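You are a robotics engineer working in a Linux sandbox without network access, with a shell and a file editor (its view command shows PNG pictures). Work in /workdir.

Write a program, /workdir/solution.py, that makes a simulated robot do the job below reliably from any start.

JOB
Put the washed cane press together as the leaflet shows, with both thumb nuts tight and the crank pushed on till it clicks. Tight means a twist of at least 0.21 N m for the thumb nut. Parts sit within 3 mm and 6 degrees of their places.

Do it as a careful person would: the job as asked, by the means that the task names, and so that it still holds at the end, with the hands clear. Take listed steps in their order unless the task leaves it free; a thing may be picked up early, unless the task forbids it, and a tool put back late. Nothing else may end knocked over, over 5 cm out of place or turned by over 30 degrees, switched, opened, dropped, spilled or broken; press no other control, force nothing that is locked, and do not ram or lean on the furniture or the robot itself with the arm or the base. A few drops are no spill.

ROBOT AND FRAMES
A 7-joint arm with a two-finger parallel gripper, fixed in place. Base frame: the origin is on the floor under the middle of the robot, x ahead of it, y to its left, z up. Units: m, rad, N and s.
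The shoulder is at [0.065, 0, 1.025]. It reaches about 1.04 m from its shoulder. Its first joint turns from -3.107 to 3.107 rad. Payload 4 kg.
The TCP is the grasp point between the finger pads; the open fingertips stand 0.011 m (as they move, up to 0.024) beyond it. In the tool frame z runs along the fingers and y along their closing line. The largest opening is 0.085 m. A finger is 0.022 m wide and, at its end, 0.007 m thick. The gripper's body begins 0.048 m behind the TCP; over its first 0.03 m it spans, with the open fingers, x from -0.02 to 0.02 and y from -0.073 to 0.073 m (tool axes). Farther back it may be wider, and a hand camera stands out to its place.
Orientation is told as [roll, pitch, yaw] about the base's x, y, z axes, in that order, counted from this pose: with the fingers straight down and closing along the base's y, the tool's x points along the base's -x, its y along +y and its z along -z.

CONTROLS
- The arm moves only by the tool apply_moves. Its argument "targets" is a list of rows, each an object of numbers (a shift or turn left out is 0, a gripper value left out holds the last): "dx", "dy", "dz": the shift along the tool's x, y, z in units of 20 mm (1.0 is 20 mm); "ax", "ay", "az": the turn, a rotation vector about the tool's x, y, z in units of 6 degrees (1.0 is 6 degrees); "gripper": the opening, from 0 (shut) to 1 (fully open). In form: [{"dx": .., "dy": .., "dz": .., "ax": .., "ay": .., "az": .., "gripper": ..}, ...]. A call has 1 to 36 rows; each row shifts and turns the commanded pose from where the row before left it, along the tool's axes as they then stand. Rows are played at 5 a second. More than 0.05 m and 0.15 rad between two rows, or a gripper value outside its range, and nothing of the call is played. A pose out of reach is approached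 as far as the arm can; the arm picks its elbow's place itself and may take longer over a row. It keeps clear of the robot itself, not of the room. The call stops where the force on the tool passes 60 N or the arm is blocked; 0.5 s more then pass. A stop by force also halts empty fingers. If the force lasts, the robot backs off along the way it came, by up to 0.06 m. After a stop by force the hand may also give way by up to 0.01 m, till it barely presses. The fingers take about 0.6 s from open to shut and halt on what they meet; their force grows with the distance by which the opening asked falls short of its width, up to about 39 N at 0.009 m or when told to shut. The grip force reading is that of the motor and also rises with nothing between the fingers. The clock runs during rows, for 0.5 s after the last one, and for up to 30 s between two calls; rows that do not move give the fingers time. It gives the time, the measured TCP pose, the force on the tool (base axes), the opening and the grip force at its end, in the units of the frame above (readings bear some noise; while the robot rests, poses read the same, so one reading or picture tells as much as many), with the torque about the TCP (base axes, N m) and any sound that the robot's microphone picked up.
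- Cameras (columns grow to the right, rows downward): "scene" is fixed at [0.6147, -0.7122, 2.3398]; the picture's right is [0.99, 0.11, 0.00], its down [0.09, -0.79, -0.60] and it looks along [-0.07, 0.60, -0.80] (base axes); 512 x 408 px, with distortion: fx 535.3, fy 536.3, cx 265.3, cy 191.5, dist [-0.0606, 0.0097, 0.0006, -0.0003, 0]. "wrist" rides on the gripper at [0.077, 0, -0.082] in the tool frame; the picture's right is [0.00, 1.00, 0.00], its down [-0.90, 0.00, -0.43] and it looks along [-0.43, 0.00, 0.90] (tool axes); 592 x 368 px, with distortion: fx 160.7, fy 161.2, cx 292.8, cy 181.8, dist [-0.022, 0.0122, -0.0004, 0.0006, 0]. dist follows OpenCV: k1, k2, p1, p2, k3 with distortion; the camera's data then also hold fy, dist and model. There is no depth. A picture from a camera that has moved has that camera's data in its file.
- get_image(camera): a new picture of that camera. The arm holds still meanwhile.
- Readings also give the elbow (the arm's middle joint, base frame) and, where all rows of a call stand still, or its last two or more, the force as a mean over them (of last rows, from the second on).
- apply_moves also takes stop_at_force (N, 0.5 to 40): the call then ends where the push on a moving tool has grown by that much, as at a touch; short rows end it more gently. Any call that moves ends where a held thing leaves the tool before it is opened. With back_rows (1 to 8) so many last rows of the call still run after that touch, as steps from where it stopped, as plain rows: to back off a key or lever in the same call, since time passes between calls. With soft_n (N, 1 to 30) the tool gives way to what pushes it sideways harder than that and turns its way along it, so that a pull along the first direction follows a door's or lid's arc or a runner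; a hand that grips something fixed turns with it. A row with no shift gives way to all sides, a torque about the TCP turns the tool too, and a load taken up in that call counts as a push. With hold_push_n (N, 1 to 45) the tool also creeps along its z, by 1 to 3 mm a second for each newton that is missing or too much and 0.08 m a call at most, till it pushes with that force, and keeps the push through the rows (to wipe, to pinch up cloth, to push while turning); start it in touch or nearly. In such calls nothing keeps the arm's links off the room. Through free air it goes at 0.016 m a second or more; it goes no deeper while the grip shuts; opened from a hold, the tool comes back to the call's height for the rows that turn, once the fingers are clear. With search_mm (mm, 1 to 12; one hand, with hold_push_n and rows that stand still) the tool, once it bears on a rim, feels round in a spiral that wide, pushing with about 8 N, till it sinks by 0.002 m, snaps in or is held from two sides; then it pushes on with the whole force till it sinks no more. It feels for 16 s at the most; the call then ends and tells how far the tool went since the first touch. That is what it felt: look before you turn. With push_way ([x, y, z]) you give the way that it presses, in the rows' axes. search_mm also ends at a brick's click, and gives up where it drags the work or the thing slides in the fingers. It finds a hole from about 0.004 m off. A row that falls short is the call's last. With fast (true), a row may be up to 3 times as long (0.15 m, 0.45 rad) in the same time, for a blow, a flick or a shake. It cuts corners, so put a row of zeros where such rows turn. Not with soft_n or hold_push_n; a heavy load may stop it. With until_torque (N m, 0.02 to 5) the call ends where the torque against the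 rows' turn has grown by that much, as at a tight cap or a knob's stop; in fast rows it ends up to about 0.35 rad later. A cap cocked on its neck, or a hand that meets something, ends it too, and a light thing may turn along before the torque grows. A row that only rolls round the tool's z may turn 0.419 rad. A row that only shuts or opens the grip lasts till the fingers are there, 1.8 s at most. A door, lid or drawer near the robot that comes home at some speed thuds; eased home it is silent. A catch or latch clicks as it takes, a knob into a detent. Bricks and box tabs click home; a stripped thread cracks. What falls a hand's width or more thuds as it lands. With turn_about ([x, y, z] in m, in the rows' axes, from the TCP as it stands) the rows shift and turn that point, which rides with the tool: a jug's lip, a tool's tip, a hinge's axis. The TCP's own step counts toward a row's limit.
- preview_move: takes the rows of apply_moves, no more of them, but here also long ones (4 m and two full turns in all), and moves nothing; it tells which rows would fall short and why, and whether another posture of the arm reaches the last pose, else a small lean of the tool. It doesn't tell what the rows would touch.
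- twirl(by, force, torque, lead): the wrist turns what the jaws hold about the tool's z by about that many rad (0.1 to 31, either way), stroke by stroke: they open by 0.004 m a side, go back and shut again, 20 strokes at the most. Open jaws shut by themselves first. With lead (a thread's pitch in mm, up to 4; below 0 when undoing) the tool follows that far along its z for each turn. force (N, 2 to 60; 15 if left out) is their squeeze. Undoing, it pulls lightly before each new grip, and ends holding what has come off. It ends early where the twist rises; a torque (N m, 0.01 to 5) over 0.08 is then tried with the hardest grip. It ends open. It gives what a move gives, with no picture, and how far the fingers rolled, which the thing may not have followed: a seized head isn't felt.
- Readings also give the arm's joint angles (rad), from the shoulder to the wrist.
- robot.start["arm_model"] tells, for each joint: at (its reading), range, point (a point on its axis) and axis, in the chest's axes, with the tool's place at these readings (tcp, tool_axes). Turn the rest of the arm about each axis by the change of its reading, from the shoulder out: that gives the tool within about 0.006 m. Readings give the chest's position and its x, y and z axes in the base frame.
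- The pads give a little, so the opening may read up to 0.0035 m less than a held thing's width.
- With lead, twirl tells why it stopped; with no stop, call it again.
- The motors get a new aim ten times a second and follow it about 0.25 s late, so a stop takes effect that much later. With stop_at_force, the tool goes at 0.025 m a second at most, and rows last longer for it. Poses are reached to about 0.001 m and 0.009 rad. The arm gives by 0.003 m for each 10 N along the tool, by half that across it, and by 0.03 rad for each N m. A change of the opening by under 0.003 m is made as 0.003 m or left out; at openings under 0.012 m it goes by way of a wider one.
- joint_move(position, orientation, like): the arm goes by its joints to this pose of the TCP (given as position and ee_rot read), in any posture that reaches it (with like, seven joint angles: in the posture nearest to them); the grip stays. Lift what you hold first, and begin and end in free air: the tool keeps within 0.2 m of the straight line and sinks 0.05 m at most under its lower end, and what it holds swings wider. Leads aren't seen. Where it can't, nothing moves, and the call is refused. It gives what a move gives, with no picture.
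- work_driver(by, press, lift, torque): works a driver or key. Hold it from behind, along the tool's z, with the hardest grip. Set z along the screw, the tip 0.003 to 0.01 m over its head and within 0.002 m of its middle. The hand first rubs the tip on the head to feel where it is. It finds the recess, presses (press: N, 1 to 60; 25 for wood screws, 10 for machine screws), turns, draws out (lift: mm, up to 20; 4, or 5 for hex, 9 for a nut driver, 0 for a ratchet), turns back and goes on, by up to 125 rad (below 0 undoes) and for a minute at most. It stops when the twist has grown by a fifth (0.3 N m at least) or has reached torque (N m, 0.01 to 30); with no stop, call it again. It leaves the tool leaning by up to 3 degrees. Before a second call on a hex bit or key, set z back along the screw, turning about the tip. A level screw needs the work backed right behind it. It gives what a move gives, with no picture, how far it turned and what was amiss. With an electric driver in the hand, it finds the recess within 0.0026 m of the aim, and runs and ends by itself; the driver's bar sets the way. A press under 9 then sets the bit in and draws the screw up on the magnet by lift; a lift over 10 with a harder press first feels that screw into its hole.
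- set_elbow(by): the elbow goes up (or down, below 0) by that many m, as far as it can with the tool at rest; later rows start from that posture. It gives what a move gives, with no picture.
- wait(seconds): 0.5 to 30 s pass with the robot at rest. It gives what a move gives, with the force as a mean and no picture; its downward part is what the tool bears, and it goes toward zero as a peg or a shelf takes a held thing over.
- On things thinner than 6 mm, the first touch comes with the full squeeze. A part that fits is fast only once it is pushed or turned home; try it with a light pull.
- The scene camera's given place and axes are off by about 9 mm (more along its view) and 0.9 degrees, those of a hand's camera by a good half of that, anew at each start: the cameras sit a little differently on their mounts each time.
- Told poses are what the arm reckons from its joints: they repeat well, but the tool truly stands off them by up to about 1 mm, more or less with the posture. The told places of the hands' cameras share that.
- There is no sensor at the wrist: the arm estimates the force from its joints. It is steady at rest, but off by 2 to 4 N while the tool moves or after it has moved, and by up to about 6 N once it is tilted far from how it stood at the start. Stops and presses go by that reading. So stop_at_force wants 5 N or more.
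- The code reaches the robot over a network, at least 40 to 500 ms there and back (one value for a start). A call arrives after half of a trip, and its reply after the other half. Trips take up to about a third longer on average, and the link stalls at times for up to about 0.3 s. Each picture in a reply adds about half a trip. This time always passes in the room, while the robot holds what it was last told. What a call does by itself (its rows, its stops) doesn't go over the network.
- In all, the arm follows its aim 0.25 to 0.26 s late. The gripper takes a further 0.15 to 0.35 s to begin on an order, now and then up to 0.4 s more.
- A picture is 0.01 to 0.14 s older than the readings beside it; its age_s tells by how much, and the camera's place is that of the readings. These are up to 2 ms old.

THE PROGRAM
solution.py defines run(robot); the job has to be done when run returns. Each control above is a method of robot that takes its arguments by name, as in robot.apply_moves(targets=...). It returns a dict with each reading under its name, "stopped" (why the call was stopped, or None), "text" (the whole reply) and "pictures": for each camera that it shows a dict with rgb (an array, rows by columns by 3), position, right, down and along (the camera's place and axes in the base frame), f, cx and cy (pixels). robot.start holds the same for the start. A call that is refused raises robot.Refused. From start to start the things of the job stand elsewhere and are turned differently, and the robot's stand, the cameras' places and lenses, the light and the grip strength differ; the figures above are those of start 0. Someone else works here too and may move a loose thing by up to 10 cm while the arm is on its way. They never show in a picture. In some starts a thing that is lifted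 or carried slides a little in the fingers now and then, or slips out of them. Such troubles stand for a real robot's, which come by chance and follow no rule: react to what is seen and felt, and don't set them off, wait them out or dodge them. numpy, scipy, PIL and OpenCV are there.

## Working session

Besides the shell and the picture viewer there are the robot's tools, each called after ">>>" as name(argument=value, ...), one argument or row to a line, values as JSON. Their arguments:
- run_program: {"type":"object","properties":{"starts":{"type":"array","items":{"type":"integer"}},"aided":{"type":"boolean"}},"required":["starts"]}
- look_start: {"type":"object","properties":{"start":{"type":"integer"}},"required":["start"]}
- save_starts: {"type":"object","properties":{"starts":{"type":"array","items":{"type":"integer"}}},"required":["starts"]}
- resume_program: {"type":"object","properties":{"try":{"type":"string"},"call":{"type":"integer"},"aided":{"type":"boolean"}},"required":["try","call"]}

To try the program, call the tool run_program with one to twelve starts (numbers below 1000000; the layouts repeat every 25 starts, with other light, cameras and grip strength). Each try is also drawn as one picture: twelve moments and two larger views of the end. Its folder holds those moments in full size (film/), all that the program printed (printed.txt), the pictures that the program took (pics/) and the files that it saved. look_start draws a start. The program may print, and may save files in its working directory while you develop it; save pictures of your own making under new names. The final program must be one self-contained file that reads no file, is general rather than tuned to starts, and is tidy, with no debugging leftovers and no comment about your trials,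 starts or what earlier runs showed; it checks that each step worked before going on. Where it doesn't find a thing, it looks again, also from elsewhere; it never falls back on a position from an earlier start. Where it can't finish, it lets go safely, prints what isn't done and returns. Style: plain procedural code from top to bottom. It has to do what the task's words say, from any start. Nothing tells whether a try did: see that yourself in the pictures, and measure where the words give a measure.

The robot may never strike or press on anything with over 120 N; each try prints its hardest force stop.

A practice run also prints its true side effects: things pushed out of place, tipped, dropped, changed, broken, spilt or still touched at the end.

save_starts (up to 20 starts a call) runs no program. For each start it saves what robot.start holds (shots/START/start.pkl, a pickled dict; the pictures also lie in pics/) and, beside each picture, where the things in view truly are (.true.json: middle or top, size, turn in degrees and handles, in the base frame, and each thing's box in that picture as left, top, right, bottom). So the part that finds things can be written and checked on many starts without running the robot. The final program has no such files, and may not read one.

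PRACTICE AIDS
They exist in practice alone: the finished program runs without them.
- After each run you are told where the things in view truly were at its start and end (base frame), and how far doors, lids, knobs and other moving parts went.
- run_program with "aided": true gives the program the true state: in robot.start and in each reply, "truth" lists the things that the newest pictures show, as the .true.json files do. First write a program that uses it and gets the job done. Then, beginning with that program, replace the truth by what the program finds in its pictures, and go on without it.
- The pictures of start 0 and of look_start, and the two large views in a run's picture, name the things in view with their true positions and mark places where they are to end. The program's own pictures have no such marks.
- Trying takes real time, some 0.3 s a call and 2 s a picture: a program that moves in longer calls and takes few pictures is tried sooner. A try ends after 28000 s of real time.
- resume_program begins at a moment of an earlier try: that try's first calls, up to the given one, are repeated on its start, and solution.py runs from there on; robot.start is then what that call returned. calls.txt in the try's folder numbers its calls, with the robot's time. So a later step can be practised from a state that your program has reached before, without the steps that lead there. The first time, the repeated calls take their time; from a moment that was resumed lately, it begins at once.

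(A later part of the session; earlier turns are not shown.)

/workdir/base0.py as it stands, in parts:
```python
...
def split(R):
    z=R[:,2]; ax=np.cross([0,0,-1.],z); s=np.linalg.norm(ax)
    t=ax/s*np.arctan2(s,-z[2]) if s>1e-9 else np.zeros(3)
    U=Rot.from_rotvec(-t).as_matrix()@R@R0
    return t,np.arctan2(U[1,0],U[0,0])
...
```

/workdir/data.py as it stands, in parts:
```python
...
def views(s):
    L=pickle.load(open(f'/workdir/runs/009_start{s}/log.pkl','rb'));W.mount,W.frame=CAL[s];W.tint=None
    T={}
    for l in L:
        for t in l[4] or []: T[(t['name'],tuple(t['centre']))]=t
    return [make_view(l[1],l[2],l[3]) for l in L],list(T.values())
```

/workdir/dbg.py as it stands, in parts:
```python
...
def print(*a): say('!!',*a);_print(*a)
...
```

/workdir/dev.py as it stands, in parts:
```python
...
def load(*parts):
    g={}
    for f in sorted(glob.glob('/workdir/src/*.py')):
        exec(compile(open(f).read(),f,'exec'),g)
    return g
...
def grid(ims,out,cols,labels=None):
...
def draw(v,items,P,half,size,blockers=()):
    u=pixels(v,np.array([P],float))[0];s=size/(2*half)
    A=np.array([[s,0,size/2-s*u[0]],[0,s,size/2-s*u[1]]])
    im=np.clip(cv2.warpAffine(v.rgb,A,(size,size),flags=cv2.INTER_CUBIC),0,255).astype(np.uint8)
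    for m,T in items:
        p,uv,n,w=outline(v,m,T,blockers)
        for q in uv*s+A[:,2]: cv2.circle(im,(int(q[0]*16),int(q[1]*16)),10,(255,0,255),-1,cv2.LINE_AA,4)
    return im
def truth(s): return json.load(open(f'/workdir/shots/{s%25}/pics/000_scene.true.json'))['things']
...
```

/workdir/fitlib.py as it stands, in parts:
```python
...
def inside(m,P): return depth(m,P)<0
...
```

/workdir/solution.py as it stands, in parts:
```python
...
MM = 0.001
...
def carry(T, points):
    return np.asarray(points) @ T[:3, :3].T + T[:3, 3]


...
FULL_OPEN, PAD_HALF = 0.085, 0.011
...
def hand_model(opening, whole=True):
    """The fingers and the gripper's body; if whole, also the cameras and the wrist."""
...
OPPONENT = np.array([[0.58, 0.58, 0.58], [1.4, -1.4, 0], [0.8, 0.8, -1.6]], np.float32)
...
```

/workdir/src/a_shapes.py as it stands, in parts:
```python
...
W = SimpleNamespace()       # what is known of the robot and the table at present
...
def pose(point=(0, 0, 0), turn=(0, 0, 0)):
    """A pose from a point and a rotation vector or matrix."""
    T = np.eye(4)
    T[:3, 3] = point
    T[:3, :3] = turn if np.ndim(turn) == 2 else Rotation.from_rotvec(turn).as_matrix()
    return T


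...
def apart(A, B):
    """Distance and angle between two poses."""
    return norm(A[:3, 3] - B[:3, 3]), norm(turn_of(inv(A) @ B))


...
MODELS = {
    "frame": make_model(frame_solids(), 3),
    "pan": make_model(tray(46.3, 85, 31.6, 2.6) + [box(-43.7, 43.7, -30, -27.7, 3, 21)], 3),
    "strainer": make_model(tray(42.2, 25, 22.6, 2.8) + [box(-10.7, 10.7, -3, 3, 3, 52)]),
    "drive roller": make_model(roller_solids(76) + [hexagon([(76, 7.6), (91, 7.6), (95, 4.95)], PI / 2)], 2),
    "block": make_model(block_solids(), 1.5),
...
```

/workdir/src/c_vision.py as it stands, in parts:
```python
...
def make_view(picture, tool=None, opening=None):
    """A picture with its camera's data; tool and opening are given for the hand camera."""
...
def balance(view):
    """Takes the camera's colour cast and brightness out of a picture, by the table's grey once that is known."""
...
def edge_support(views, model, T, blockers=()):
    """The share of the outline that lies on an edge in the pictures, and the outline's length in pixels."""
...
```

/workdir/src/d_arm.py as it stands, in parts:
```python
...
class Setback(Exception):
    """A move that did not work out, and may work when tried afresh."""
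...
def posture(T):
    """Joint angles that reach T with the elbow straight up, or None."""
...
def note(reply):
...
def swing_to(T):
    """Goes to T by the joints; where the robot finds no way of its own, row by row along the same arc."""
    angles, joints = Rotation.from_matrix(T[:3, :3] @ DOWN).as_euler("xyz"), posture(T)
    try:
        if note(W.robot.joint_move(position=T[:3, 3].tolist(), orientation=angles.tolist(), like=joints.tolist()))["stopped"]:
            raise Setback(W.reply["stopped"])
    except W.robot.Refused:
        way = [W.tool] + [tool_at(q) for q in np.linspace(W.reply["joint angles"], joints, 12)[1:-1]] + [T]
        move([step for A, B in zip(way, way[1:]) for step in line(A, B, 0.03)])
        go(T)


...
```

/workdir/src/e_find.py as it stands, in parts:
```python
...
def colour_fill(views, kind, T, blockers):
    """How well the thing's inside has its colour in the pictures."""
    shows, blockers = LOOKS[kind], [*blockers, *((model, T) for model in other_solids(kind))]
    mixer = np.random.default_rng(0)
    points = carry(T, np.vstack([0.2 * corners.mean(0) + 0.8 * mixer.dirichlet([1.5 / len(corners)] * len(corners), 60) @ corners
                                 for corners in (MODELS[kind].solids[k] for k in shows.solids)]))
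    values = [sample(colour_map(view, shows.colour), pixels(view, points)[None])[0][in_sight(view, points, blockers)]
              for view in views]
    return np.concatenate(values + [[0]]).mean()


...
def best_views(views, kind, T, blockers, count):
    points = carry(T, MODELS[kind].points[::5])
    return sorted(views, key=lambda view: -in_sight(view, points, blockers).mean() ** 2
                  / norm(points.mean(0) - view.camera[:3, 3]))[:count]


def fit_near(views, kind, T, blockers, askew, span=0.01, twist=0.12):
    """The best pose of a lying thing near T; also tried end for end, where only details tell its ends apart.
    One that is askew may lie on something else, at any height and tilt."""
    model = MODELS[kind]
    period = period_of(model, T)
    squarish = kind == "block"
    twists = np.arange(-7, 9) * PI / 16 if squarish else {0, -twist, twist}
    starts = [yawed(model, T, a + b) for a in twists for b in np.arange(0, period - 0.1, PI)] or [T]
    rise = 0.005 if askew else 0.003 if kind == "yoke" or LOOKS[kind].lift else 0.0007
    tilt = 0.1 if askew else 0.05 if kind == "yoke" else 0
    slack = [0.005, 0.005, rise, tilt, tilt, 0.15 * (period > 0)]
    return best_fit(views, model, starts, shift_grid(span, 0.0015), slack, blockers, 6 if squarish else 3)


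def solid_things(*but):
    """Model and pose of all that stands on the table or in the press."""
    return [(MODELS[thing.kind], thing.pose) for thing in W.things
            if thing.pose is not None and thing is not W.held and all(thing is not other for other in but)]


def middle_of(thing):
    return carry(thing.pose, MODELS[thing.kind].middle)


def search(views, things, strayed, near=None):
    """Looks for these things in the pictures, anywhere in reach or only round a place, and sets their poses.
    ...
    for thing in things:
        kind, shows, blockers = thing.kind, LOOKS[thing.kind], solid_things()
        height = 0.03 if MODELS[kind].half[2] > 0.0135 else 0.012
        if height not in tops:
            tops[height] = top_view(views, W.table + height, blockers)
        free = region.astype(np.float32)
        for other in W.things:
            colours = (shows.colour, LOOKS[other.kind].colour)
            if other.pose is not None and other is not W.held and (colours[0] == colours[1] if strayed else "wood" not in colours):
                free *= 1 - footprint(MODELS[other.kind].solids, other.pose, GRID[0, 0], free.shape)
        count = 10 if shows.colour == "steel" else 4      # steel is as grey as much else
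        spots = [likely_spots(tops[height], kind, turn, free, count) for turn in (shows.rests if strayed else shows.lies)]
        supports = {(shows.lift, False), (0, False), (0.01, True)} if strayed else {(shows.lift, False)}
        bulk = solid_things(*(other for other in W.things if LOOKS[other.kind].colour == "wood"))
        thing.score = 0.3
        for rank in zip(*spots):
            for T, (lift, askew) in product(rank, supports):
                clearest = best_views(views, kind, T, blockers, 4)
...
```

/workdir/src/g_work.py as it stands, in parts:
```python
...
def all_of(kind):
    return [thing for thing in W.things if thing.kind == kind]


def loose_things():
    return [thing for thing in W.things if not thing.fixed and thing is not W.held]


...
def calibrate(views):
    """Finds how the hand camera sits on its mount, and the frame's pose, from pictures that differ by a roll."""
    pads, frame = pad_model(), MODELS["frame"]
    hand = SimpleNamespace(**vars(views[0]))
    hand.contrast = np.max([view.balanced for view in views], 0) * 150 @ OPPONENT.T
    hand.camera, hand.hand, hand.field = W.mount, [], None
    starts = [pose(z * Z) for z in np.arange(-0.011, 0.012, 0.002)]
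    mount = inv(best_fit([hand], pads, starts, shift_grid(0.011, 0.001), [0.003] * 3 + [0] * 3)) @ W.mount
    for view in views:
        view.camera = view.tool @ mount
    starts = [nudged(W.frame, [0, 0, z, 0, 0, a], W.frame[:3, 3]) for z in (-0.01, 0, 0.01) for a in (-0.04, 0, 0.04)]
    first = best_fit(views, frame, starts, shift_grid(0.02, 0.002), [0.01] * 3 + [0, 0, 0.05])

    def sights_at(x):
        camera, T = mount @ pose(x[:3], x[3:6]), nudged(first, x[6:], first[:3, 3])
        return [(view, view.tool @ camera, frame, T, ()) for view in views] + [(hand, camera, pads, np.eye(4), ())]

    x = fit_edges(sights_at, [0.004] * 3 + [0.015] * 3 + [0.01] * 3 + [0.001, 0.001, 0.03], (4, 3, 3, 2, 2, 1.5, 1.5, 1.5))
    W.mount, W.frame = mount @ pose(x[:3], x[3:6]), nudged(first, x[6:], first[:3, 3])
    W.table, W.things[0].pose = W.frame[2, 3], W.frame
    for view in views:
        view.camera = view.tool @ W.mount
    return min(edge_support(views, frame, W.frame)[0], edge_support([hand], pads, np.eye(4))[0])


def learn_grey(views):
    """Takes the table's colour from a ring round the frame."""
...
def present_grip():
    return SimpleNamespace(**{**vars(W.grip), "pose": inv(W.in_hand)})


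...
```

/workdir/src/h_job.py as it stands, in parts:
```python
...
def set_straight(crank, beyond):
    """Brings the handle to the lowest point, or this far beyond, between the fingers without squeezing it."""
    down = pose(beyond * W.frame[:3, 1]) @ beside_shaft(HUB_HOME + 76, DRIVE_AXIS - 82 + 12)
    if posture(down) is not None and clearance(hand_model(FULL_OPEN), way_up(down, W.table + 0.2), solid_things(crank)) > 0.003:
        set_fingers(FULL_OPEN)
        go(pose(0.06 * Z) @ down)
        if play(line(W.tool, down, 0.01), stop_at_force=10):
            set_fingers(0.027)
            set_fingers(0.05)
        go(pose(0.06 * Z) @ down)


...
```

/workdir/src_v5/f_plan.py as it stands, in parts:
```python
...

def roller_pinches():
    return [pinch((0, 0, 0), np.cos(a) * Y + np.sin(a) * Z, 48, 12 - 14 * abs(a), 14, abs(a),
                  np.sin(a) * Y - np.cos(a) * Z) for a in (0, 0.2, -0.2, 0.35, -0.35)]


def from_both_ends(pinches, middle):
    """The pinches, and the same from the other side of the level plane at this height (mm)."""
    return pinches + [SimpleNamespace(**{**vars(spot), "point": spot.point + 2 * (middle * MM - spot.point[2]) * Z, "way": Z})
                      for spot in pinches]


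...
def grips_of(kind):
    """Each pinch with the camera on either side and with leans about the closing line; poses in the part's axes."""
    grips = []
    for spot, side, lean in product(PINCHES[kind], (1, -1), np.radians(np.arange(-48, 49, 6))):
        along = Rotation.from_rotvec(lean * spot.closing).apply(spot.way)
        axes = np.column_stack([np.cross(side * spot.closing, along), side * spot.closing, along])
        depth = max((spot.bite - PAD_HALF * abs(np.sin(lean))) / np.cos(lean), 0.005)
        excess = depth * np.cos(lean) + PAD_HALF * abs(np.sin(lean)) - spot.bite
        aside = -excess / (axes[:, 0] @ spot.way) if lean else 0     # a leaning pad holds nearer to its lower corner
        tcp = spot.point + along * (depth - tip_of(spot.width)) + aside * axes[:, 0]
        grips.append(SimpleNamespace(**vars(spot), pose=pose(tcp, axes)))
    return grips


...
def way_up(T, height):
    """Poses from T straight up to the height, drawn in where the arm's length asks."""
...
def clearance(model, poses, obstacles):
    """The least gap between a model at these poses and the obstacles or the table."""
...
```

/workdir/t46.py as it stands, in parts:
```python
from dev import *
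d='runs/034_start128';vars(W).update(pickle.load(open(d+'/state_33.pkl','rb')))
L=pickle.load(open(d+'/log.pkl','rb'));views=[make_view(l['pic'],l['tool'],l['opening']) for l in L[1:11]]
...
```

View /workdir/v/g1.png

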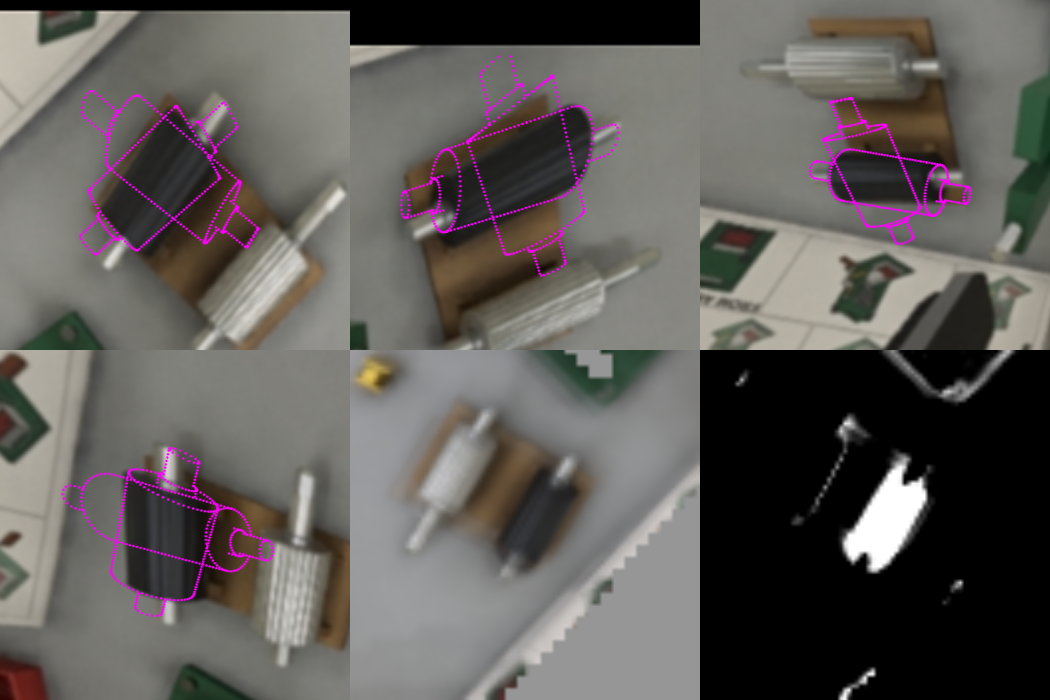

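```bash
cd /workdir && python - <<'E'
def sub(f,a,b,n=1):
    s=open('src/'+f).read();assert s.count(a)==n,(f,a,s.count(a));open('src/'+f,'w').write(s.replace(a,b))
sub('e_find.py','else {0, -twist, twist}','else np.unique(np.arange(-2, 3) * twist)')
E
cat > t47.py <<'E'
from t38 import *
if __name__=='__main__':
    ds=[d for d in sorted(glob.glob('runs/03[24]*')+glob.glob('runs/027*')) if glob.glob(d+'/state_3?.pkl') and glob.glob(d+'/log.pkl')]
    with Pool(2) as p:
        for o in p.imap(one,ds): print(o,flush=True)
E
timeout 560 python t47.py
```

```text
runs/027_start112 27s | block 0.64 1.2mm 1 | block 0.54 0.7mm -1
runs/027_start113 28s | block 0.64 0.9mm -1 | block 0.52 0.9mm 1
runs/027_start114 31s | drive roller 0.42 2.9mm 34 | block 0.58 1.5mm -1 | block 0.44 1.2mm -2
runs/027_start115 25s | block 0.57 0.4mm -1 | block 0.53 0.3mm -1
runs/027_start116 24s | block 0.46 1.6mm -4 | block 0.54 0.6mm -0 cradle NONE
runs/027_start117 28s | block 0.54 0.7mm -2 | block 0.46 0.6mm -0
runs/032_start118 23s | block 0.64 2.1mm -0 | block 0.52 2.3mm -0
runs/032_start119 22s | block 0.64 0.4mm 1 | block 0.58 0.7mm 0
runs/032_start120 25s | pan 0.49 4.1mm 1 | block 0.45 1.5mm 0 | block 0.43 1.1mm 1
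runs/032_start121 22s | block 0.68 0.8mm -0 | block 0.50 0.8mm 0
runs/032_start122 21s | block 0.56 1.1mm -1 | block 0.50 1.1mm -0 | nut 0.34 9.2mm -71 yoke rest NONE
runs/032_start123 22s | block 0.68 0.9mm -0 | block 0.64 1.4mm -1
runs/034_start124 21s | block 0.70 0.6mm -2 | block 0.54 0.7mm 0
runs/034_start125 22s | block 0.50 0.3mm 1 | block 0.49 0.6mm 1
runs/034_start126 25s | block 0.64 0.6mm -1 | block 0.49 0.5mm 1 cradle NONE
runs/034_start127 24s | drive roller 0.37 2.2mm 34 | block 0.50 1.9mm -0 | block 0.52 2.2mm 1 yoke rest NONE
runs/034_start128 22s | block 0.57 0.8mm -1 | block 0.53 1.1mm -1
runs/034_start129 21s | block 0.52 1.4mm 1 | block 0.57 1.6mm -1
```

```bash
cd /workdir && head -1 runs/032_start122/log.txt | cut -c1-330; python rep.py 032_start122; cat > t48.py <<'E'
from dev import *
d='runs/032_start122';f=sorted(glob.glob(d+'/state_*.pkl'),key=lambda f:int(f.split('_')[-1][:-4]))[0];vars(W).update(pickle.load(open(f,'rb')));n=int(f.split('_')[-1][:-4])
L=pickle.load(open(d+'/log.pkl','rb'))
W.grey=None;views=[make_view(l['pic'],l['tool'],l['opening']) for l in L[1:] if l['n']<=n]
for t in loose_things(): t.had,t.pose=t.pose,None
learn_grey(views[:5]);[balance(v) for v in views]
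search(views,loose_things(),False)
ims=[]
for q in truth(122):
    if 'nut' in q['name']: print(q['centre'])
for t in all_of('nut'):
    print(middle_of(t),t.score,t.had[:3,3])
    bl=solid_things(t);vs=best_views(views,t.kind,t.pose,bl,4)
    ims+=[draw(v,[(MODELS[t.kind],t.pose)],t.pose[:3,3],40,260,bl) for v in vs]
grid(ims,'v/g1.png',4)
E
python t48.py
```

```text
  search [1, 2, 3, 4, 5, 6, 7, 8, 9, 10] False [('yoke', 0.71), ('strain', 0.59), ('crank', 0.65), ('pan', 0.59), ('pressu', 0.59), ('drive ', 0.6), ('block', 0.55), ('block', 0.5), ('nut', 0.67), ('nut', 0.35), ('cradle', 0.65), ('yoke r', 0.3)]
## 032_start122
  search [1 2 3 4 5 6 7 8 9 10] False [yoke 0.71 strain 0.59 crank 0.65 pan 0.59 pressu 0.59 drive  0.6 block 0.55 block 0.5 nut 0.67 nut 0.35 cradle 0.65 yoke r 0.3]
== pan 33 t 87.1
  held[13] #49 0.62 WIDE [-1.0, -0.3, 0.8] [-0.5, 0.1, 0.2] open 2.8 -
== nut 302 t 539.4
  #321 joint_move {} the held thing left the tool; the commanded pose is now the measured o [5.2, -5.9, 0.2] {'heard': 'thud'}
!! Setback: the nut left the fingers
  search [63 64] True [nut 0.35]
  plan nut None
  plan nut ([0.0, 0.0, 8.0], [1.0, 0.0, 0.0], 'lean 48/42', False, '[-305.2, -67.8, 15.5][75.8, -58.1, -58.1]')
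!! Setback: the fingers did not close on the nut as meant
  plan nut None
  plan nut ([0.0, 0.0, 8.0], [1.0, 0.0, 0.0], 'lean 48/42', False, '[-305.2, -67.8, 15.5][75.8, -58.1, -58.1]')
  search [68 69] True [nut 0.32]
  close_in[67..69] False -
  plan nut None
  plan nut ([0.0, 0.0, 8.0], [1.0, 0.0, 0.0], 'lean 48/42', False, '[-305.2, -67.8, 15.5][75.8, -58.1, -58.1]')
  #419 joint_move {} the held thing left the tool; the commanded pose is now the measured o [0.1, -0.4, -0.1] {'heard': 'thud'}
!! Setback: the nut left the fingers
  search [79 80] True [nut 0.35]
  plan nut None
  plan nut ([0.0, 0.0, 8.0], [1.0, 0.0, 0.0], 'lean 48/42', False, '[-305.2, -67.8, 15.5][75.8, -58.1, -58.1]')
== nut 553 t 1158.2
  close_in[94..94] False -
== crank 645 t 1465.1
  plan crank None
  plan crank ([7.0, 0.0, 0.0], [0.0, 1.0, 0.0], 'lean 6/6', False, '[-188.3, -57.1, 13.0][0.0, -0.0, 75.1]')
  crank[115] -1.0 mm 4.7 deg -
  crank[116] -0.3 mm 4.7 deg -
!! The press is put together.
== end 734 t 1623.7
[0.359, 0.1, 0.749]
[0.242, 0.383, 0.749]
[0.24227731 0.38361999 0.74879239] 0.6491953332588033 [0.2422753  0.38361779 0.73959309]
[0.36744095 0.10355661 0.74857989] 0.3444701305703975 [0.36743277 0.10357331 0.73937959]
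```

View /workdir/v/g1.png

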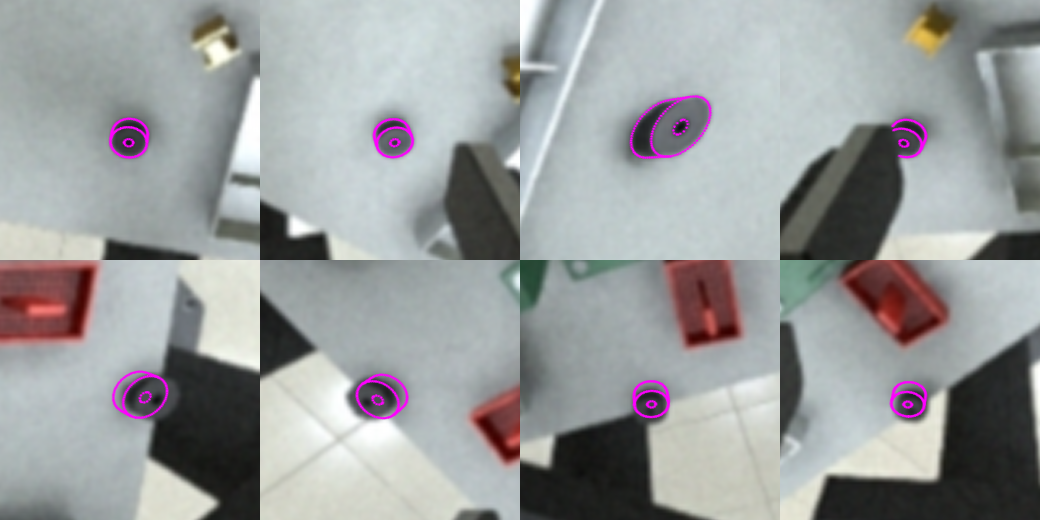

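```bash
cd /workdir && cat > t49.py <<'E'
from dev import *
d='runs/032_start122';vars(W).update(pickle.load(open(d+'/state_33.pkl','rb')))
L=pickle.load(open(d+'/log.pkl','rb'))
W.grey=None;views=[make_view(l['pic'],l['tool'],l['opening']) for l in L[1:6]]
for t in loose_things(): t.pose=None
learn_grey(views);g=W.grey
vars(W).update(pickle.load(open(d+'/state_302.pkl','rb')));W.grey=g
ims=[]
for ks in ((63,64),(68,69),(79,80)):
    views=[make_view(L[k]['pic'],L[k]['tool'],L[k]['opening']) for k in ks]
    nuts=[T for n,T in L[ks[1]+1]['things'] if n=='nut']
    t=[t for t,T in zip(all_of('nut'),nuts) if T is not None and apart(t.pose,T)[0]>.01 or t.lost_at is not None][0]
    near=nuts[all_of('nut').index(t) if False else [id(x) for x in all_of('nut')].index(id(t))][:3,3];t.lost_at=near
    search(views,[t],True,near);bl=solid_things(t)
    print(t.score,t.askew,t.pose[:3,2].round(2),edge_support(views,MODELS['nut'],t.pose,bl),colour_fill(views,'nut',t.pose,bl))
    ims+=[draw(v,[(MODELS[t.kind],t.pose)],middle_of(t),25,260,bl) for v in views]+[draw(v,[],middle_of(t),25,260,bl) for v in views]
grid(ims,'v/g1.png',4)
E
python t49.py
```

```text
0.5218195159238651 False [ 0. -0. -1.] (np.float64(0.8805664852085845), np.float64(199.45237418115576)) 0.41799321344220325
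0.43671735951646184 False [ 0. -0. -1.] (np.float64(0.8746118597308797), np.float64(189.91427443461504)) 0.2847529280847276
0.48826040480703453 False [ 0. -0. -1.] (np.float64(0.8514767995321857), np.float64(213.07596140620947)) 0.39061103699107963
```

View /workdir/v/g1.png

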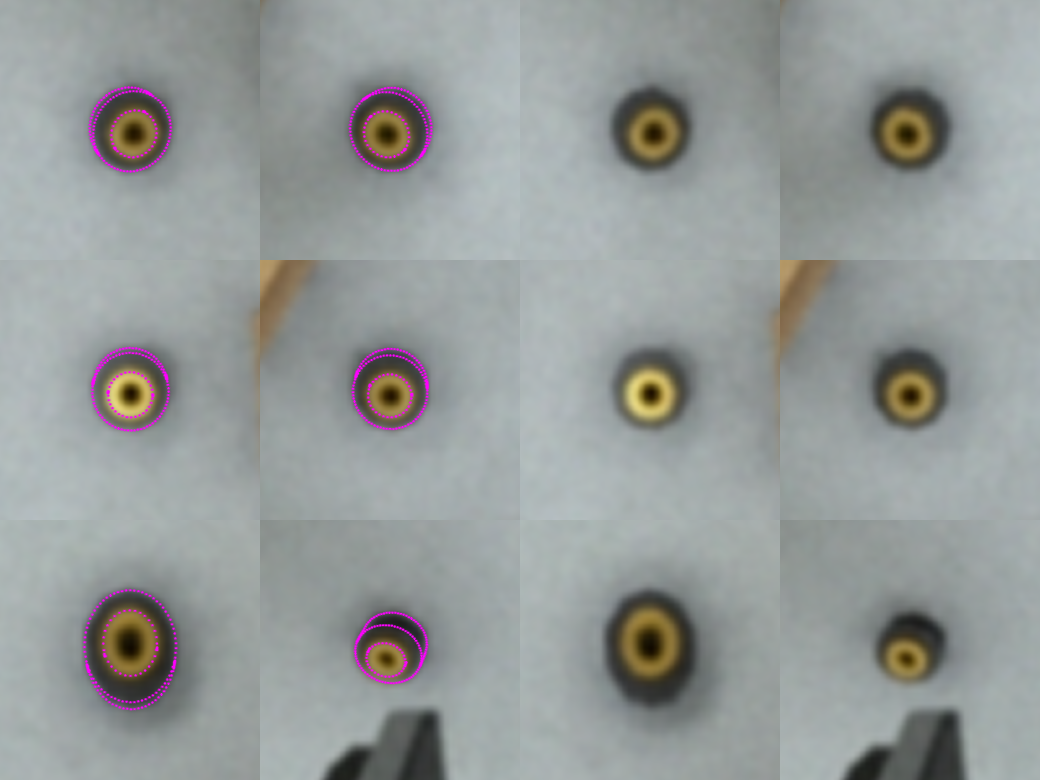

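```bash
cd /workdir && python - <<'E'
def sub(f,a,b,n=1):
    s=open('src/'+f).read();assert s.count(a)==n,(f,a,s.count(a));open('src/'+f,'w').write(s.replace(a,b))
sub('d_arm.py','''        if note(W.robot.joint_move(position=T[:3, 3].tolist(), orientation=angles.tolist(), like=joints.tolist()))["stopped"]:
            raise Setback(W.reply["stopped"])''','''        reply = note(W.robot.joint_move(position=T[:3, 3].tolist(), orientation=angles.tolist(), like=joints.tolist()))
        if reply["stopped"]:
            raise Setback(reply["stopped"])''')
sub('e_find.py','''    mixer = np.random.default_rng(0)
    points = carry(T, np.vstack([0.2 * corners.mean(0) + 0.8 * mixer.dirichlet([1.5 / len(corners)] * len(corners), 60) @ corners
                                 for corners in (MODELS[kind].solids[k] for k in shows.solids)]))
''','''    mixer, inside = np.random.default_rng(0), []
    for corners in (MODELS[kind].solids[k] for k in shows.solids):
        inside.append(0.2 * corners.mean(0) + 0.8 * mixer.dirichlet([1.5 / len(corners)] * len(corners), 60) @ corners)
    points = carry(T, np.vstack(inside))
''')
sub('e_find.py','''            if other.pose is not None and other is not W.held and (colours[0] == colours[1] if strayed else "wood" not in colours):
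''','''            rules_out = colours[0] == colours[1] if strayed else "wood" not in colours
            if rules_out and other.pose is not None and other is not W.held:
''')
sub('f_plan.py','''    return pinches + [SimpleNamespace(**{**vars(spot), "point": spot.point + 2 * (middle * MM - spot.point[2]) * Z, "way": Z})
                      for spot in pinches]''','''    return pinches + [altered(spot, point=spot.point + 2 * (middle * MM - spot.point[2]) * Z, way=Z) for spot in pinches]''')
sub('f_plan.py','''def roller_pinches():''','''def altered(record, **changes):
    return SimpleNamespace(**{**vars(record), **changes})


def roller_pinches():''')
sub('f_plan.py','grips.append(SimpleNamespace(**vars(spot), pose=pose(tcp, axes)))','grips.append(altered(spot, pose=pose(tcp, axes)))')
sub('g_work.py','return SimpleNamespace(**{**vars(W.grip), "pose": inv(W.in_hand)})','return altered(W.grip, pose=inv(W.in_hand))')
sub('g_work.py','''    hand = SimpleNamespace(**vars(views[0]))
    hand.contrast = np.max([view.balanced for view in views], 0) * 150 @ OPPONENT.T
    hand.camera, hand.hand, hand.field = W.mount, [], None
''','''    brightest = np.max([view.balanced for view in views], 0)
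    hand = altered(views[0], contrast=brightest * 150 @ OPPONENT.T, camera=W.mount, hand=[], field=None)
''')
sub('h_job.py','''    if posture(down) is not None and clearance(hand_model(FULL_OPEN), way_up(down, W.table + 0.2), solid_things(crank)) > 0.003:
''','''    room = clearance(hand_model(FULL_OPEN), way_up(down, W.table + 0.2), solid_things(crank))
    if posture(down) is not None and room > 0.003:
''')
E
python build.py && python t45.py && python build.py dbg.py && python -c "import ast;ast.parse(open('solution.py').read());print('ok')"
```

```text
unused globals ['run']
attrs never read []
long lines []
1613 lines
ok
```

>>> run_program(
  starts=[130,131,132,133,134,135,136],
)

```text
start 130: the program ran to its end; ended at 1115 s after 548 calls; force stops 0; side effects: none; picture: runs/037_start130/film.png
truly, at the start (base frame, m): juice pan middle [0.188, 0.344, 0.756], turned -142.0 degrees; pulp strainer middle [0.395, 0.404, 0.766], turned 142.0 degrees; drive roller middle [0.747, 0.074, 0.773], turned 125.0 degrees; bearing block middle [0.5, 0.43, 0.758], turned -10.0 degrees; bearing block middle [0.442, 0.182, 0.758], turned -6.0 degrees; pressure roller middle [0.77, 0.167, 0.773], turned 77.0 degrees; top yoke middle [0.19, 0.577, 0.767], turned -155.0 degrees; thumb nut middle [0.334, 0.184, 0.749], turned 76.0 degrees; thumb nut middle [0.355, 0.262, 0.749], turned 37.0 degrees; press crank middle [0.716, -0.116, 0.753], turned 73.0 degrees
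truly, at the end (base frame, m): juice pan middle [0.545, 0.262, 0.768], turned -45.0 degrees; pulp strainer middle [0.505, 0.222, 0.782], turned 135.0 degrees; drive roller middle [0.575, 0.274, 0.855], turned -135.0 degrees; bearing block middle [0.604, 0.244, 0.881], turned -45.0 degrees; pressure roller middle [0.565, 0.283, 0.908], turned -135.0 degrees; top yoke middle [0.567, 0.283, 0.945], turned 135.0 degrees; thumb nut middle [0.507, 0.302, 0.955], turned 81.0 degrees; thumb nut middle [0.624, 0.264, 0.955], turned 19.0 degrees; press crank middle [0.654, 0.194, 0.814], turned -135.0 degrees; roller cradle middle [0.751, 0.122, 0.749], turned -22.0 degrees; leaflet middle [0.967, 0.283, 0.873], turned -48.0 degrees
The press is put together.

start 131: the program ran to its end; ended at 1634 s after 693 calls; force stops 0; side effects: none; picture: runs/037_start131/film.png
truly, at the start (base frame, m): juice pan middle [0.472, 0.49, 0.756], turned 118.0 degrees; pulp strainer middle [0.663, 0.423, 0.766], turned 9.0 degrees; drive roller middle [0.632, 0.174, 0.773], turned 78.0 degrees; bearing block middle [0.239, 0.303, 0.758], turned -26.0 degrees; bearing block middle [0.363, 0.288, 0.758], turned 61.0 degrees; pressure roller middle [0.716, 0.219, 0.773], turned 29.0 degrees; top yoke middle [0.332, 0.636, 0.766], turned 171.0 degrees; thumb nut middle [0.232, 0.47, 0.749], turned -62.0 degrees; thumb nut middle [0.087, 0.421, 0.749], turned 81.0 degrees; press crank middle [0.677, -0.011, 0.753], turned 35.0 degrees; roller cradle middle [0.672, 0.202, 0.749], turned -70.0 degrees
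truly, at the end (base frame, m): juice pan middle [0.509, 0.297, 0.768], turned -45.0 degrees; pulp strainer middle [0.47, 0.257, 0.782], turned -45.0 degrees; drive roller middle [0.54, 0.309, 0.855], turned 45.0 degrees; bearing block middle [0.569, 0.28, 0.881], turned 135.0 degrees; pressure roller middle [0.53, 0.318, 0.908], turned 45.0 degrees; top yoke middle [0.53, 0.319, 0.945], turned 135.0 degrees; thumb nut middle [0.472, 0.337, 0.955], turned -71.0 degrees; thumb nut middle [0.589, 0.299, 0.955], turned -7.0 degrees; press crank middle [0.618, 0.229, 0.814], turned -135.0 degrees; roller cradle middle [0.67, 0.202, 0.749], turned -70.0 degrees; leaflet middle [0.942, 0.293, 0.873], turned -35.0 degrees
Setback: the nut left the fingers
Setback: the crank left the fingers
Setback: the crank left the fingers
Setback: the crank left the fingers
The press is put together.

start 132: the program ran to its end; ended at 1160 s after 563 calls; force stops 0; side effects: none; picture: runs/037_start132/film.png
truly, at the start (base frame, m): juice pan middle [0.378, 0.36, 0.756], turned -28.0 degrees; pulp strainer middle [0.618, 0.476, 0.766], turned 147.0 degrees; drive roller middle [0.676, 0.189, 0.773], turned 120.0 degrees; bearing block middle [0.534, 0.131, 0.758], turned -136.0 degrees; bearing block middle [0.566, 0.088, 0.758], turned 140.0 degrees; pressure roller middle [0.707, 0.279, 0.773], turned 71.0 degrees; top yoke middle [0.483, 0.668, 0.767], turned -42.0 degrees; thumb nut middle [0.245, 0.442, 0.749], turned -17.0 degrees; thumb nut middle [0.189, 0.397, 0.749], turned 15.0 degrees; press crank middle [0.663, -0.019, 0.753], turned 37.0 degrees
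truly, at the end (base frame, m): juice pan middle [0.546, 0.332, 0.768], turned -45.0 degrees; pulp strainer middle [0.508, 0.293, 0.782], turned 135.0 degrees; drive roller middle [0.574, 0.344, 0.855], turned -135.0 degrees; bearing block middle [0.604, 0.315, 0.881], turned -45.0 degrees; pressure roller middle [0.566, 0.354, 0.908], turned 45.0 degrees; top yoke middle [0.565, 0.353, 0.945], turned -45.0 degrees; thumb nut middle [0.507, 0.373, 0.955], turned -48.0 degrees; thumb nut middle [0.624, 0.334, 0.955], turned -11.0 degrees; press crank middle [0.655, 0.265, 0.814], turned 46.0 degrees; roller cradle middle [0.685, 0.237, 0.749], turned -28.0 degrees; leaflet middle [0.957, 0.357, 0.873], turned -53.0 degrees
Setback: the yoke left the fingers
The press is put together.

start 133: the program ran to its end; ended at 1253 s after 590 calls; force stops 0; side effects: none; picture: runs/037_start133/film.png
truly, at the start (base frame, m): juice pan middle [0.372, 0.398, 0.756], turned 137.0 degrees; pulp strainer middle [0.605, 0.57, 0.766], turned -61.0 degrees; drive roller middle [0.684, 0.134, 0.773], turned 89.0 degrees; bearing block middle [0.574, -0.075, 0.758], turned 161.0 degrees; bearing block middle [0.295, 0.476, 0.758], turned 7.0 degrees; pressure roller middle [0.758, 0.194, 0.773], turned 40.0 degrees; top yoke middle [0.37, 0.702, 0.77], turned -76.0 degrees; thumb nut middle [0.381, 0.237, 0.749], turned -127.0 degrees; thumb nut middle [0.246, 0.337, 0.749], turned -61.0 degrees; press crank middle [0.73, -0.05, 0.753], turned 47.0 degrees
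truly, at the end (base frame, m): juice pan middle [0.51, 0.297, 0.768], turned -45.0 degrees; pulp strainer middle [0.471, 0.257, 0.782], turned -45.0 degrees; drive roller middle [0.54, 0.309, 0.855], turned -135.0 degrees; bearing block middle [0.569, 0.279, 0.881], turned -45.0 degrees; pressure roller middle [0.53, 0.318, 0.908], turned 45.0 degrees; top yoke middle [0.531, 0.317, 0.945], turned 135.0 degrees; thumb nut middle [0.472, 0.337, 0.955], turned -131.0 degrees; thumb nut middle [0.589, 0.299, 0.955], turned -97.0 degrees; press crank middle [0.618, 0.229, 0.814], turned -135.0 degrees; roller cradle middle [0.716, 0.169, 0.749], turned -59.0 degrees; leaflet middle [0.915, 0.346, 0.873], turned -52.0 degrees
Setback: the nut left the fingers
The press is put together.

start 134: the program ran to its end; ended at 1250 s after 548 calls; force stops 0; side effects: none; picture: runs/037_start134/film.png
truly, at the start (base frame, m): juice pan middle [0.329, 0.416, 0.756], turned 116.0 degrees; pulp strainer middle [0.637, 0.454, 0.766], turned -43.0 degrees; drive roller middle [0.608, 0.224, 0.773], turned 109.0 degrees; bearing block middle [0.207, 0.465, 0.758], turned -160.0 degrees; bearing block middle [0.42, 0.109, 0.758], turned 115.0 degrees; pressure roller middle [0.656, 0.306, 0.773], turned 60.0 degrees; top yoke middle [0.119, 0.711, 0.767], turned 130.0 degrees; thumb nut middle [0.32, 0.17, 0.749], turned 73.0 degrees; thumb nut middle [0.516, 0.556, 0.749], turned -157.0 degrees; press crank middle [0.724, 0.053, 0.753], turned 50.0 degrees
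truly, at the end (base frame, m): juice pan middle [0.474, 0.332, 0.768], turned -45.0 degrees; pulp strainer middle [0.434, 0.293, 0.782], turned -45.0 degrees; drive roller middle [0.504, 0.345, 0.855], turned -135.0 degrees; bearing block middle [0.533, 0.315, 0.881], turned 135.0 degrees; pressure roller middle [0.495, 0.355, 0.908], turned -135.0 degrees; top yoke middle [0.496, 0.353, 0.945], turned -45.0 degrees; thumb nut middle [0.436, 0.373, 0.955], turned 79.0 degrees; thumb nut middle [0.554, 0.334, 0.955], turned 176.0 degrees; press crank middle [0.583, 0.265, 0.814], turned 48.0 degrees; roller cradle middle [0.626, 0.269, 0.749], turned -39.0 degrees; leaflet middle [0.932, 0.339, 0.873], turned -41.0 degrees
The press is put together.

start 135: the program ran to its end; ended at 1154 s after 549 calls; force stops 0; side effects: none; picture: runs/037_start135/film.png
truly, at the start (base frame, m): juice pan middle [0.486, 0.486, 0.756], turned 89.0 degrees; pulp strainer middle [0.253, 0.367, 0.766], turned -165.0 degrees; drive roller middle [0.644, 0.181, 0.773], turned 116.0 degrees; bearing block middle [0.433, 0.168, 0.758], turned -56.0 degrees; bearing block middle [0.296, 0.267, 0.758], turned 2.0 degrees; pressure roller middle [0.681, 0.268, 0.773], turned 68.0 degrees; top yoke middle [0.219, 0.548, 0.766], turned 73.0 degrees; thumb nut middle [0.421, 0.649, 0.749], turned -163.0 degrees; thumb nut middle [0.119, 0.408, 0.749], turned 172.0 degrees; press crank middle [0.737, -0.038, 0.753], turned 8.0 degrees
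truly, at the end (base frame, m): juice pan middle [0.511, 0.297, 0.768], turned -44.0 degrees; pulp strainer middle [0.473, 0.256, 0.782], turned 135.0 degrees; drive roller middle [0.539, 0.309, 0.855], turned -135.0 degrees; bearing block middle [0.569, 0.279, 0.881], turned -45.0 degrees; pressure roller middle [0.53, 0.318, 0.908], turned 45.0 degrees; top yoke middle [0.53, 0.318, 0.945], turned -45.0 degrees; thumb nut middle [0.589, 0.299, 0.955], turned 155.0 degrees; thumb nut middle [0.472, 0.337, 0.955], turned 108.0 degrees; press crank middle [0.619, 0.23, 0.814], turned 45.0 degrees; roller cradle middle [0.656, 0.227, 0.749], turned -31.0 degrees; leaflet middle [0.863, 0.405, 0.873], turned -42.0 degrees
The press is put together.

start 136: the program ran to its end; ended at 1312 s after 621 calls; force stops 0; side effects: none; picture: runs/037_start136/film.png
truly, at the start (base frame, m): juice pan middle [0.305, 0.249, 0.756], turned -152.0 degrees; pulp strainer middle [0.418, 0.389, 0.766], turned 46.0 degrees; drive roller middle [0.569, 0.116, 0.773], turned 69.0 degrees; bearing block middle [0.153, 0.508, 0.758], turned 97.0 degrees; bearing block middle [0.368, 0.126, 0.758], turned -84.0 degrees; pressure roller middle [0.658, 0.148, 0.773], turned 20.0 degrees; top yoke middle [0.208, 0.672, 0.767], turned -74.0 degrees; thumb nut middle [0.352, 0.441, 0.749], turned 85.0 degrees; thumb nut middle [0.46, 0.555, 0.749], turned 102.0 degrees; press crank middle [0.788, -0.012, 0.753], turned 37.0 degrees
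truly, at the end (base frame, m): juice pan middle [0.509, 0.299, 0.768], turned -45.0 degrees; pulp strainer middle [0.47, 0.259, 0.782], turned -45.0 degrees; drive roller middle [0.54, 0.309, 0.855], turned 45.0 degrees; bearing block middle [0.569, 0.28, 0.881], turned -45.0 degrees; pressure roller middle [0.529, 0.319, 0.908], turned 45.0 degrees; top yoke middle [0.531, 0.318, 0.945], turned 135.0 degrees; thumb nut middle [0.472, 0.337, 0.955], turned 54.0 degrees; thumb nut middle [0.589, 0.299, 0.955], turned 27.0 degrees; press crank middle [0.619, 0.229, 0.814], turned -135.0 degrees; roller cradle middle [0.607, 0.147, 0.749], turned -79.0 degrees; leaflet middle [0.885, 0.246, 0.873], turned -43.0 degrees
Setback: the crank left the fingers
Setback: the crank has slid too far in the fingers
Setback: the crank left the fingers
The press is put together.
```

```bash
cd /workdir && python rep.py 037
```

```text
## 037_start130
== block 150 t 257.8
  held[37] #185 0.40 moved [-0.0, 0.3, -0.1] [0.0, -0.0, -0.0] open 22.7 -
== block 189 t 308.6
  held[44] #219 0.34 moved [0.0, 0.1, 0.0] [-0.0, 0.1, 0.0] open 22.7 -
== yoke 257 t 392.9
  close_in[53..54] False -
  search [57 58] True [yoke 0.82]
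  close_in[55..58] False -
== crank 488 t 1029.2
  crank[87] -0.3 mm 5.9 deg -
  crank[88] -0.0 mm -1.1 deg -
!! The press is put together.
== end 548 t 1114.7
## 037_start131
  search [1 2 3 4 5 6 7 8 9 10] False [yoke 0.57 strain 0.55 crank 0.62 pan 0.46 pressu 0.51 drive  0.44 block 0.49 block 0.48 nut 0.66 nut 0.68 cradle 0.59 yoke r 0.64]
== pan 33 t 89.2
  close_in[11..11] False -
  close_in[12..13] False -
== block 162 t 339.6
  held[40] #197 0.41 moved [0.0, 0.1, -0.1] [0.0, 0.0, -0.0] open 22.8 -
== block 201 t 404.6
  held[47] #236 0.35 moved [0.1, -0.1, 0.1] [0.0, 0.1, -0.0] open 22.8 -
== pressure roller 240 t 465.9
  held[54] #270 0.41 moved [-0.0, 0.1, -0.0] [0.0, -0.3, -0.1] open 47.6 -
== nut 397 t 882.6
  #418 joint_move {} the held thing left the tool; the commanded pose is now the measured o [8.2, -6.5, 0.1] {'heard': 'thud'}
!! Setback: the nut left the fingers
  search [73 74] True [nut 0.7]
  held[80] #465 0.34 moved [0.0, 0.1, 0.3] [-0.0, 0.2, 0.0] open 31.3 -
== crank 517 t 1245.7
  #544 apply_moves {} stopped in row 4: the held thing left the tool; the commanded pose is  [2.1, -0.5, -0.6] {}
!! Setback: the crank left the fingers
  search [89 90] True [crank 0.73]
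  #577 apply_moves {} stopped in row 5: the held thing left the tool; the commanded pose is  [-1.0, 2.0, -1.3] {}
!! Setback: the crank left the fingers
  search [95 96] True [crank 0.71]
  #612 apply_moves {} stopped in row 5: the held thing left the tool; the commanded pose is  [-1.0, 1.7, -2.5] {}
!! Setback: the crank left the fingers
  search [101 102] True [crank 0.7]
!! refused joint_move it found no way there; nothing moved [ 0.04  0.66 -0.02  0.89  0.33  1.64  1.44] [ 0.07  0.51  0.    1.32 -0.69  1.18 -0.53]
  crank[108] -0.2 mm 5.5 deg -
  crank[109] -0.3 mm 3.8 deg -
  crank[110] -0.5 mm -2.5 deg -
!! The press is put together.
== end 692 t 1634.0
## 037_start132
== pan 33 t 77.8
  #67 apply_moves {'hold_push_n': 8, 'search_mm': 4}  [6.4, 11.2, 4.3] {'the tool went since the first touch': [0.0004, -0.0028, -0.0008]}
== yoke 281 t 444.9
  #301 joint_move {} the held thing left the tool; the commanded pose is now the measured o [1.1, 0.9, -0.8] {'heard': 'thud'}
!! Setback: the yoke left the fingers
  search [59 60] True [yoke 0.74]
== crank 516 t 1096.6
  crank[89] -0.5 mm 1.4 deg -
!! The press is put together.
== end 563 t 1160.0
## 037_start133
  search [1 2 3 4 5 6 7 8 9 10] False [yoke 0.66 strain 0.53 crank 0.66 pan 0.55 pressu 0.53 drive  0.48 block 0.46 block 0.43 nut 0.68 nut 0.73 cradle 0.62 yoke r 0.56]
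== strainer 73 t 170.8
  search [20 21] True [strain 0.62]
  close_in[18..21] False -
== nut 321 t 526.7
  #341 apply_moves {} stopped in row 7: the held thing left the tool; the commanded pose is  [1.4, -1.6, 1.7] {'heard': 'thud'}
!! Setback: the nut left the fingers
  search [67 68] True [nut 0.66]
== crank 521 t 1139.4
  crank[90] -0.2 mm 4.5 deg -
  crank[91] -0.4 mm 3.7 deg -
  crank[92] -0.0 mm -2.1 deg -
!! The press is put together.
== end 590 t 1252.5
## 037_start134
  search [1 2 3 4 5 6 7 8 9 10] False [yoke 0.55 strain 0.47 crank 0.63 pan 0.5 pressu 0.51 drive  0.41 block 0.51 block 0.49 nut 0.69 nut 0.73 cradle 0.3 yoke r 0.59]
== block 185 t 356.9
  held[44] #221 0.34 moved [0.0, -0.1, -0.1] [0.0, -0.0, -0.0] open 22.8 -
== nut 383 t 821.0
  held[72] #414 0.40 moved [0.0, 0.0, 0.3] [0.0, 0.0, -0.0] open 32.1 -
== crank 466 t 1111.4
  crank[81] -0.9 mm 5.5 deg -
  crank[82] -1.0 mm 2.8 deg -
  crank[83] -1.1 mm -3.9 deg -
  crank[84] -1.1 mm 0.2 deg -
!! The press is put together.
== end 548 t 1249.4
## 037_start135
== crank 471 t 1032.3
  crank[81] -0.2 mm 5.3 deg -
  crank[82] -0.4 mm 3.7 deg -
  crank[83] -0.4 mm -2.7 deg -
  crank[84] -0.6 mm 0.9 deg -
!! The press is put together.
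== end 549 t 1153.8
## 037_start136
== crank 466 t 1013.0
  plan crank None
  plan crank ([7.0, 0.0, 0.0], [0.0, 1.0, 0.0], 'lean 0/0', False, '[-172.8, -57.1, 13.0][0.0, -0.0, 75.1]')
  #496 joint_move {} the held thing left the tool; the commanded pose is now the measured o [-0.6, 5.3, -1.9] {'heard': 'thud'}
!! Setback: the crank left the fingers
  search [81 82] True [crank 0.3]
  search [83 84 85 86 87 88 89] False [crank* 0.65]
  held[93] #554 0.66 WIDE [-1.0, 2.0, 31.2] [-15.9, -30.5, 1.2] open 24.8 -
!! Setback: the crank has slid too far in the fingers
  #557 apply_moves {} stopped in row 5: the held thing left the tool; the commanded pose is  [-1.7, 1.0, -1.1] {'heard': 'thud'}
!! Setback: the crank left the fingers
  search [96 97] True [crank 0.7]
  crank[103] 0.3 mm 3.8 deg -
  crank[104] 0.3 mm -1.4 deg -
!! The press is put together.
== end 621 t 1312.5
```

```bash
cd /workdir && sed -n '/== crank/,$p' runs/037_start131/log.txt | cut -c1-230; echo; sed -n '/== crank/,$p' runs/037_start136/log.txt | cut -c1-230; sed -n '538,546p' runs/037_start131/calls.txt | cut -c1-250
```

```text
== crank 517 t 1245.7
  shaft roll -26.2
  plan crank ([5.0, 0.0, 0.0], [0.0, 1.0, 0.0], 'lean 18/38', True, '[76.5, 0.0, 115.0][33.8, -0.0, -0.0]')
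  close_in[84..85] True -
  held[86] #543 0.48 moved [-0.2, 0.4, -0.4] [0.0, -0.4, 0.2] open 26.0 -
  #544 apply_moves {} stopped in row 4: the held thing left the tool; the commanded pose is  [2.1, -0.5, -0.6] {}
!! Setback: the crank left the fingers
  shaft roll -26.0
  search [89, 90] True [('crank', 0.73)]
  plan crank ([5.0, 0.0, 0.0], [0.0, 1.0, 0.0], 'lean 18/38', True, '[76.5, 0.0, 115.0][-146.0, 0.0, -0.0]')
  close_in[91..92] True -
  #577 apply_moves {} stopped in row 5: the held thing left the tool; the commanded pose is  [-1.0, 2.0, -1.3] {}
!! Setback: the crank left the fingers
  shaft roll -25.2
  search [95, 96] True [('crank', 0.71)]
  plan crank ([5.0, 0.0, 0.0], [0.0, 1.0, 0.0], 'lean 18/39', True, '[76.5, 0.0, 115.0][-145.2, 0.0, -0.0]')
  close_in[97..98] True -
  #612 apply_moves {} stopped in row 5: the held thing left the tool; the commanded pose is  [-1.0, 1.7, -2.5] {}
!! Setback: the crank left the fingers
  shaft roll -25.9
  search [101, 102] True [('crank', 0.7)]
  plan crank ([5.0, 0.0, 0.0], [0.0, 1.0, 0.0], 'lean 18/38', True, '[76.5, 0.0, 115.0][-145.9, 0.0, -0.0]')
  close_in[103..104] True -
  held[105] #649 0.55 moved [-0.2, -0.0, -0.3] [0.0, 0.5, -0.0] open 26.0 -
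!! refused joint_move it found no way there; nothing moved [ 0.04  0.66 -0.02  0.89  0.33  1.64  1.44] [ 0.07  0.51  0.    1.32 -0.69  1.18 -0.53]
  held[106] #655 0.48 moved [0.0, 0.0, -0.0] [-0.1, -0.4, 0.1] open 26.0 -
  held[107] #660 0.47 moved [0.0, 0.0, 0.1] [0.0, -0.0, 0.0] open 26.0 -
  #662 apply_moves {'hold_push_n': 8, 'search_mm': 4} stopped in row 3: it sank and bears again, or is held from two sides;  [4.5, -2.1, -4.1] {'the tool went since the first touch': [-0.0019, 0.0014, 0.0001], 'heard': 'snap'}
  #663 apply_moves {'hold_push_n': 1}  [0.5, 0.2, -4.1] {}
  crank[108] -0.2 mm 5.5 deg -
  crank[109] -0.3 mm 3.8 deg -
  crank[110] -0.5 mm -2.5 deg -
!! The press is put together.
== end 692 t 1634.0

== crank 466 t 1013.0
  shaft roll -23.6
  plan crank None
  plan crank ([7.0, 0.0, 0.0], [0.0, 1.0, 0.0], 'lean 0/0', False, '[-172.8, -57.1, 13.0][0.0, -0.0, 75.1]')
  close_in[76..77] True -
  held[78] #494 0.55 moved [0.0, 0.3, -0.9] [-0.1, 0.4, 0.3] open 25.5 -
  #496 joint_move {} the held thing left the tool; the commanded pose is now the measured o [-0.6, 5.3, -1.9] {'heard': 'thud'}
!! Setback: the crank left the fingers
  shaft roll -24.1
  search [81, 82] True [('crank', 0.3)]
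  search [83, 84, 85, 86, 87, 88, 89] False [('crank*', 0.65)]
  plan crank ([5.0, 0.0, 0.0], [0.0, 1.0, 0.0], 'lean 18/40', True, '[76.5, 0.0, 115.0][35.9, 0.0, 0.0]')
  close_in[90..91] True -
  held[92] #549 0.66 moved [-0.2, -0.2, 0.0] [-0.1, 0.1, -0.2] open 25.9 -
  held[93] #554 0.66 WIDE [-1.0, 2.0, 31.2] [-15.9, -30.5, 1.2] open 24.8 -
!! Setback: the crank has slid too far in the fingers
  #557 apply_moves {} stopped in row 5: the held thing left the tool; the commanded pose is  [-1.7, 1.0, -1.1] {'heard': 'thud'}
!! Setback: the crank left the fingers
  shaft roll -23.0
  search [96, 97] True [('crank', 0.7)]
  plan crank ([5.0, 0.0, 0.0], [0.0, 1.0, 0.0], 'lean 18/41', True, '[76.5, 0.0, 115.0][-143.0, 0.0, -0.0]')
  close_in[98..99] True -
  held[100] #591 0.55 moved [-0.2, -0.0, 0.1] [0.0, -0.2, 0.1] open 25.9 -
  held[101] #596 0.61 moved [0.1, -0.0, 0.4] [0.2, 0.2, 0.0] open 25.9 -
  held[102] #601 0.61 moved [0.0, -0.0, 0.0] [-0.0, -0.1, 0.0] open 25.9 -
  #603 apply_moves {'hold_push_n': 8, 'search_mm': 4} stopped in row 3: it sank and bears again, or is held from two sides;  [-0.6, -1.2, -5.2] {'the tool went since the first touch': [-0.0015, 0.0012, 0.0], 'heard': 'snap'}
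  #604 apply_moves {'hold_push_n': 1}  [0.9, -2.5, -5.7] {}
  crank[103] 0.3 mm 3.8 deg -
  crank[104] 0.3 mm -1.4 deg -
!! The press is put together.
== end 621 t 1312.5
538 1283.5 s apply_moves
539 1285.8 s apply_moves
540 1288.0 s apply_moves
541 1289.9 s apply_moves
542 1291.2 s wait
543 1291.6 s get_image
544 1296.3 s apply_moves
545 1298.4 s apply_moves
546 1300.5 s apply_moves
```

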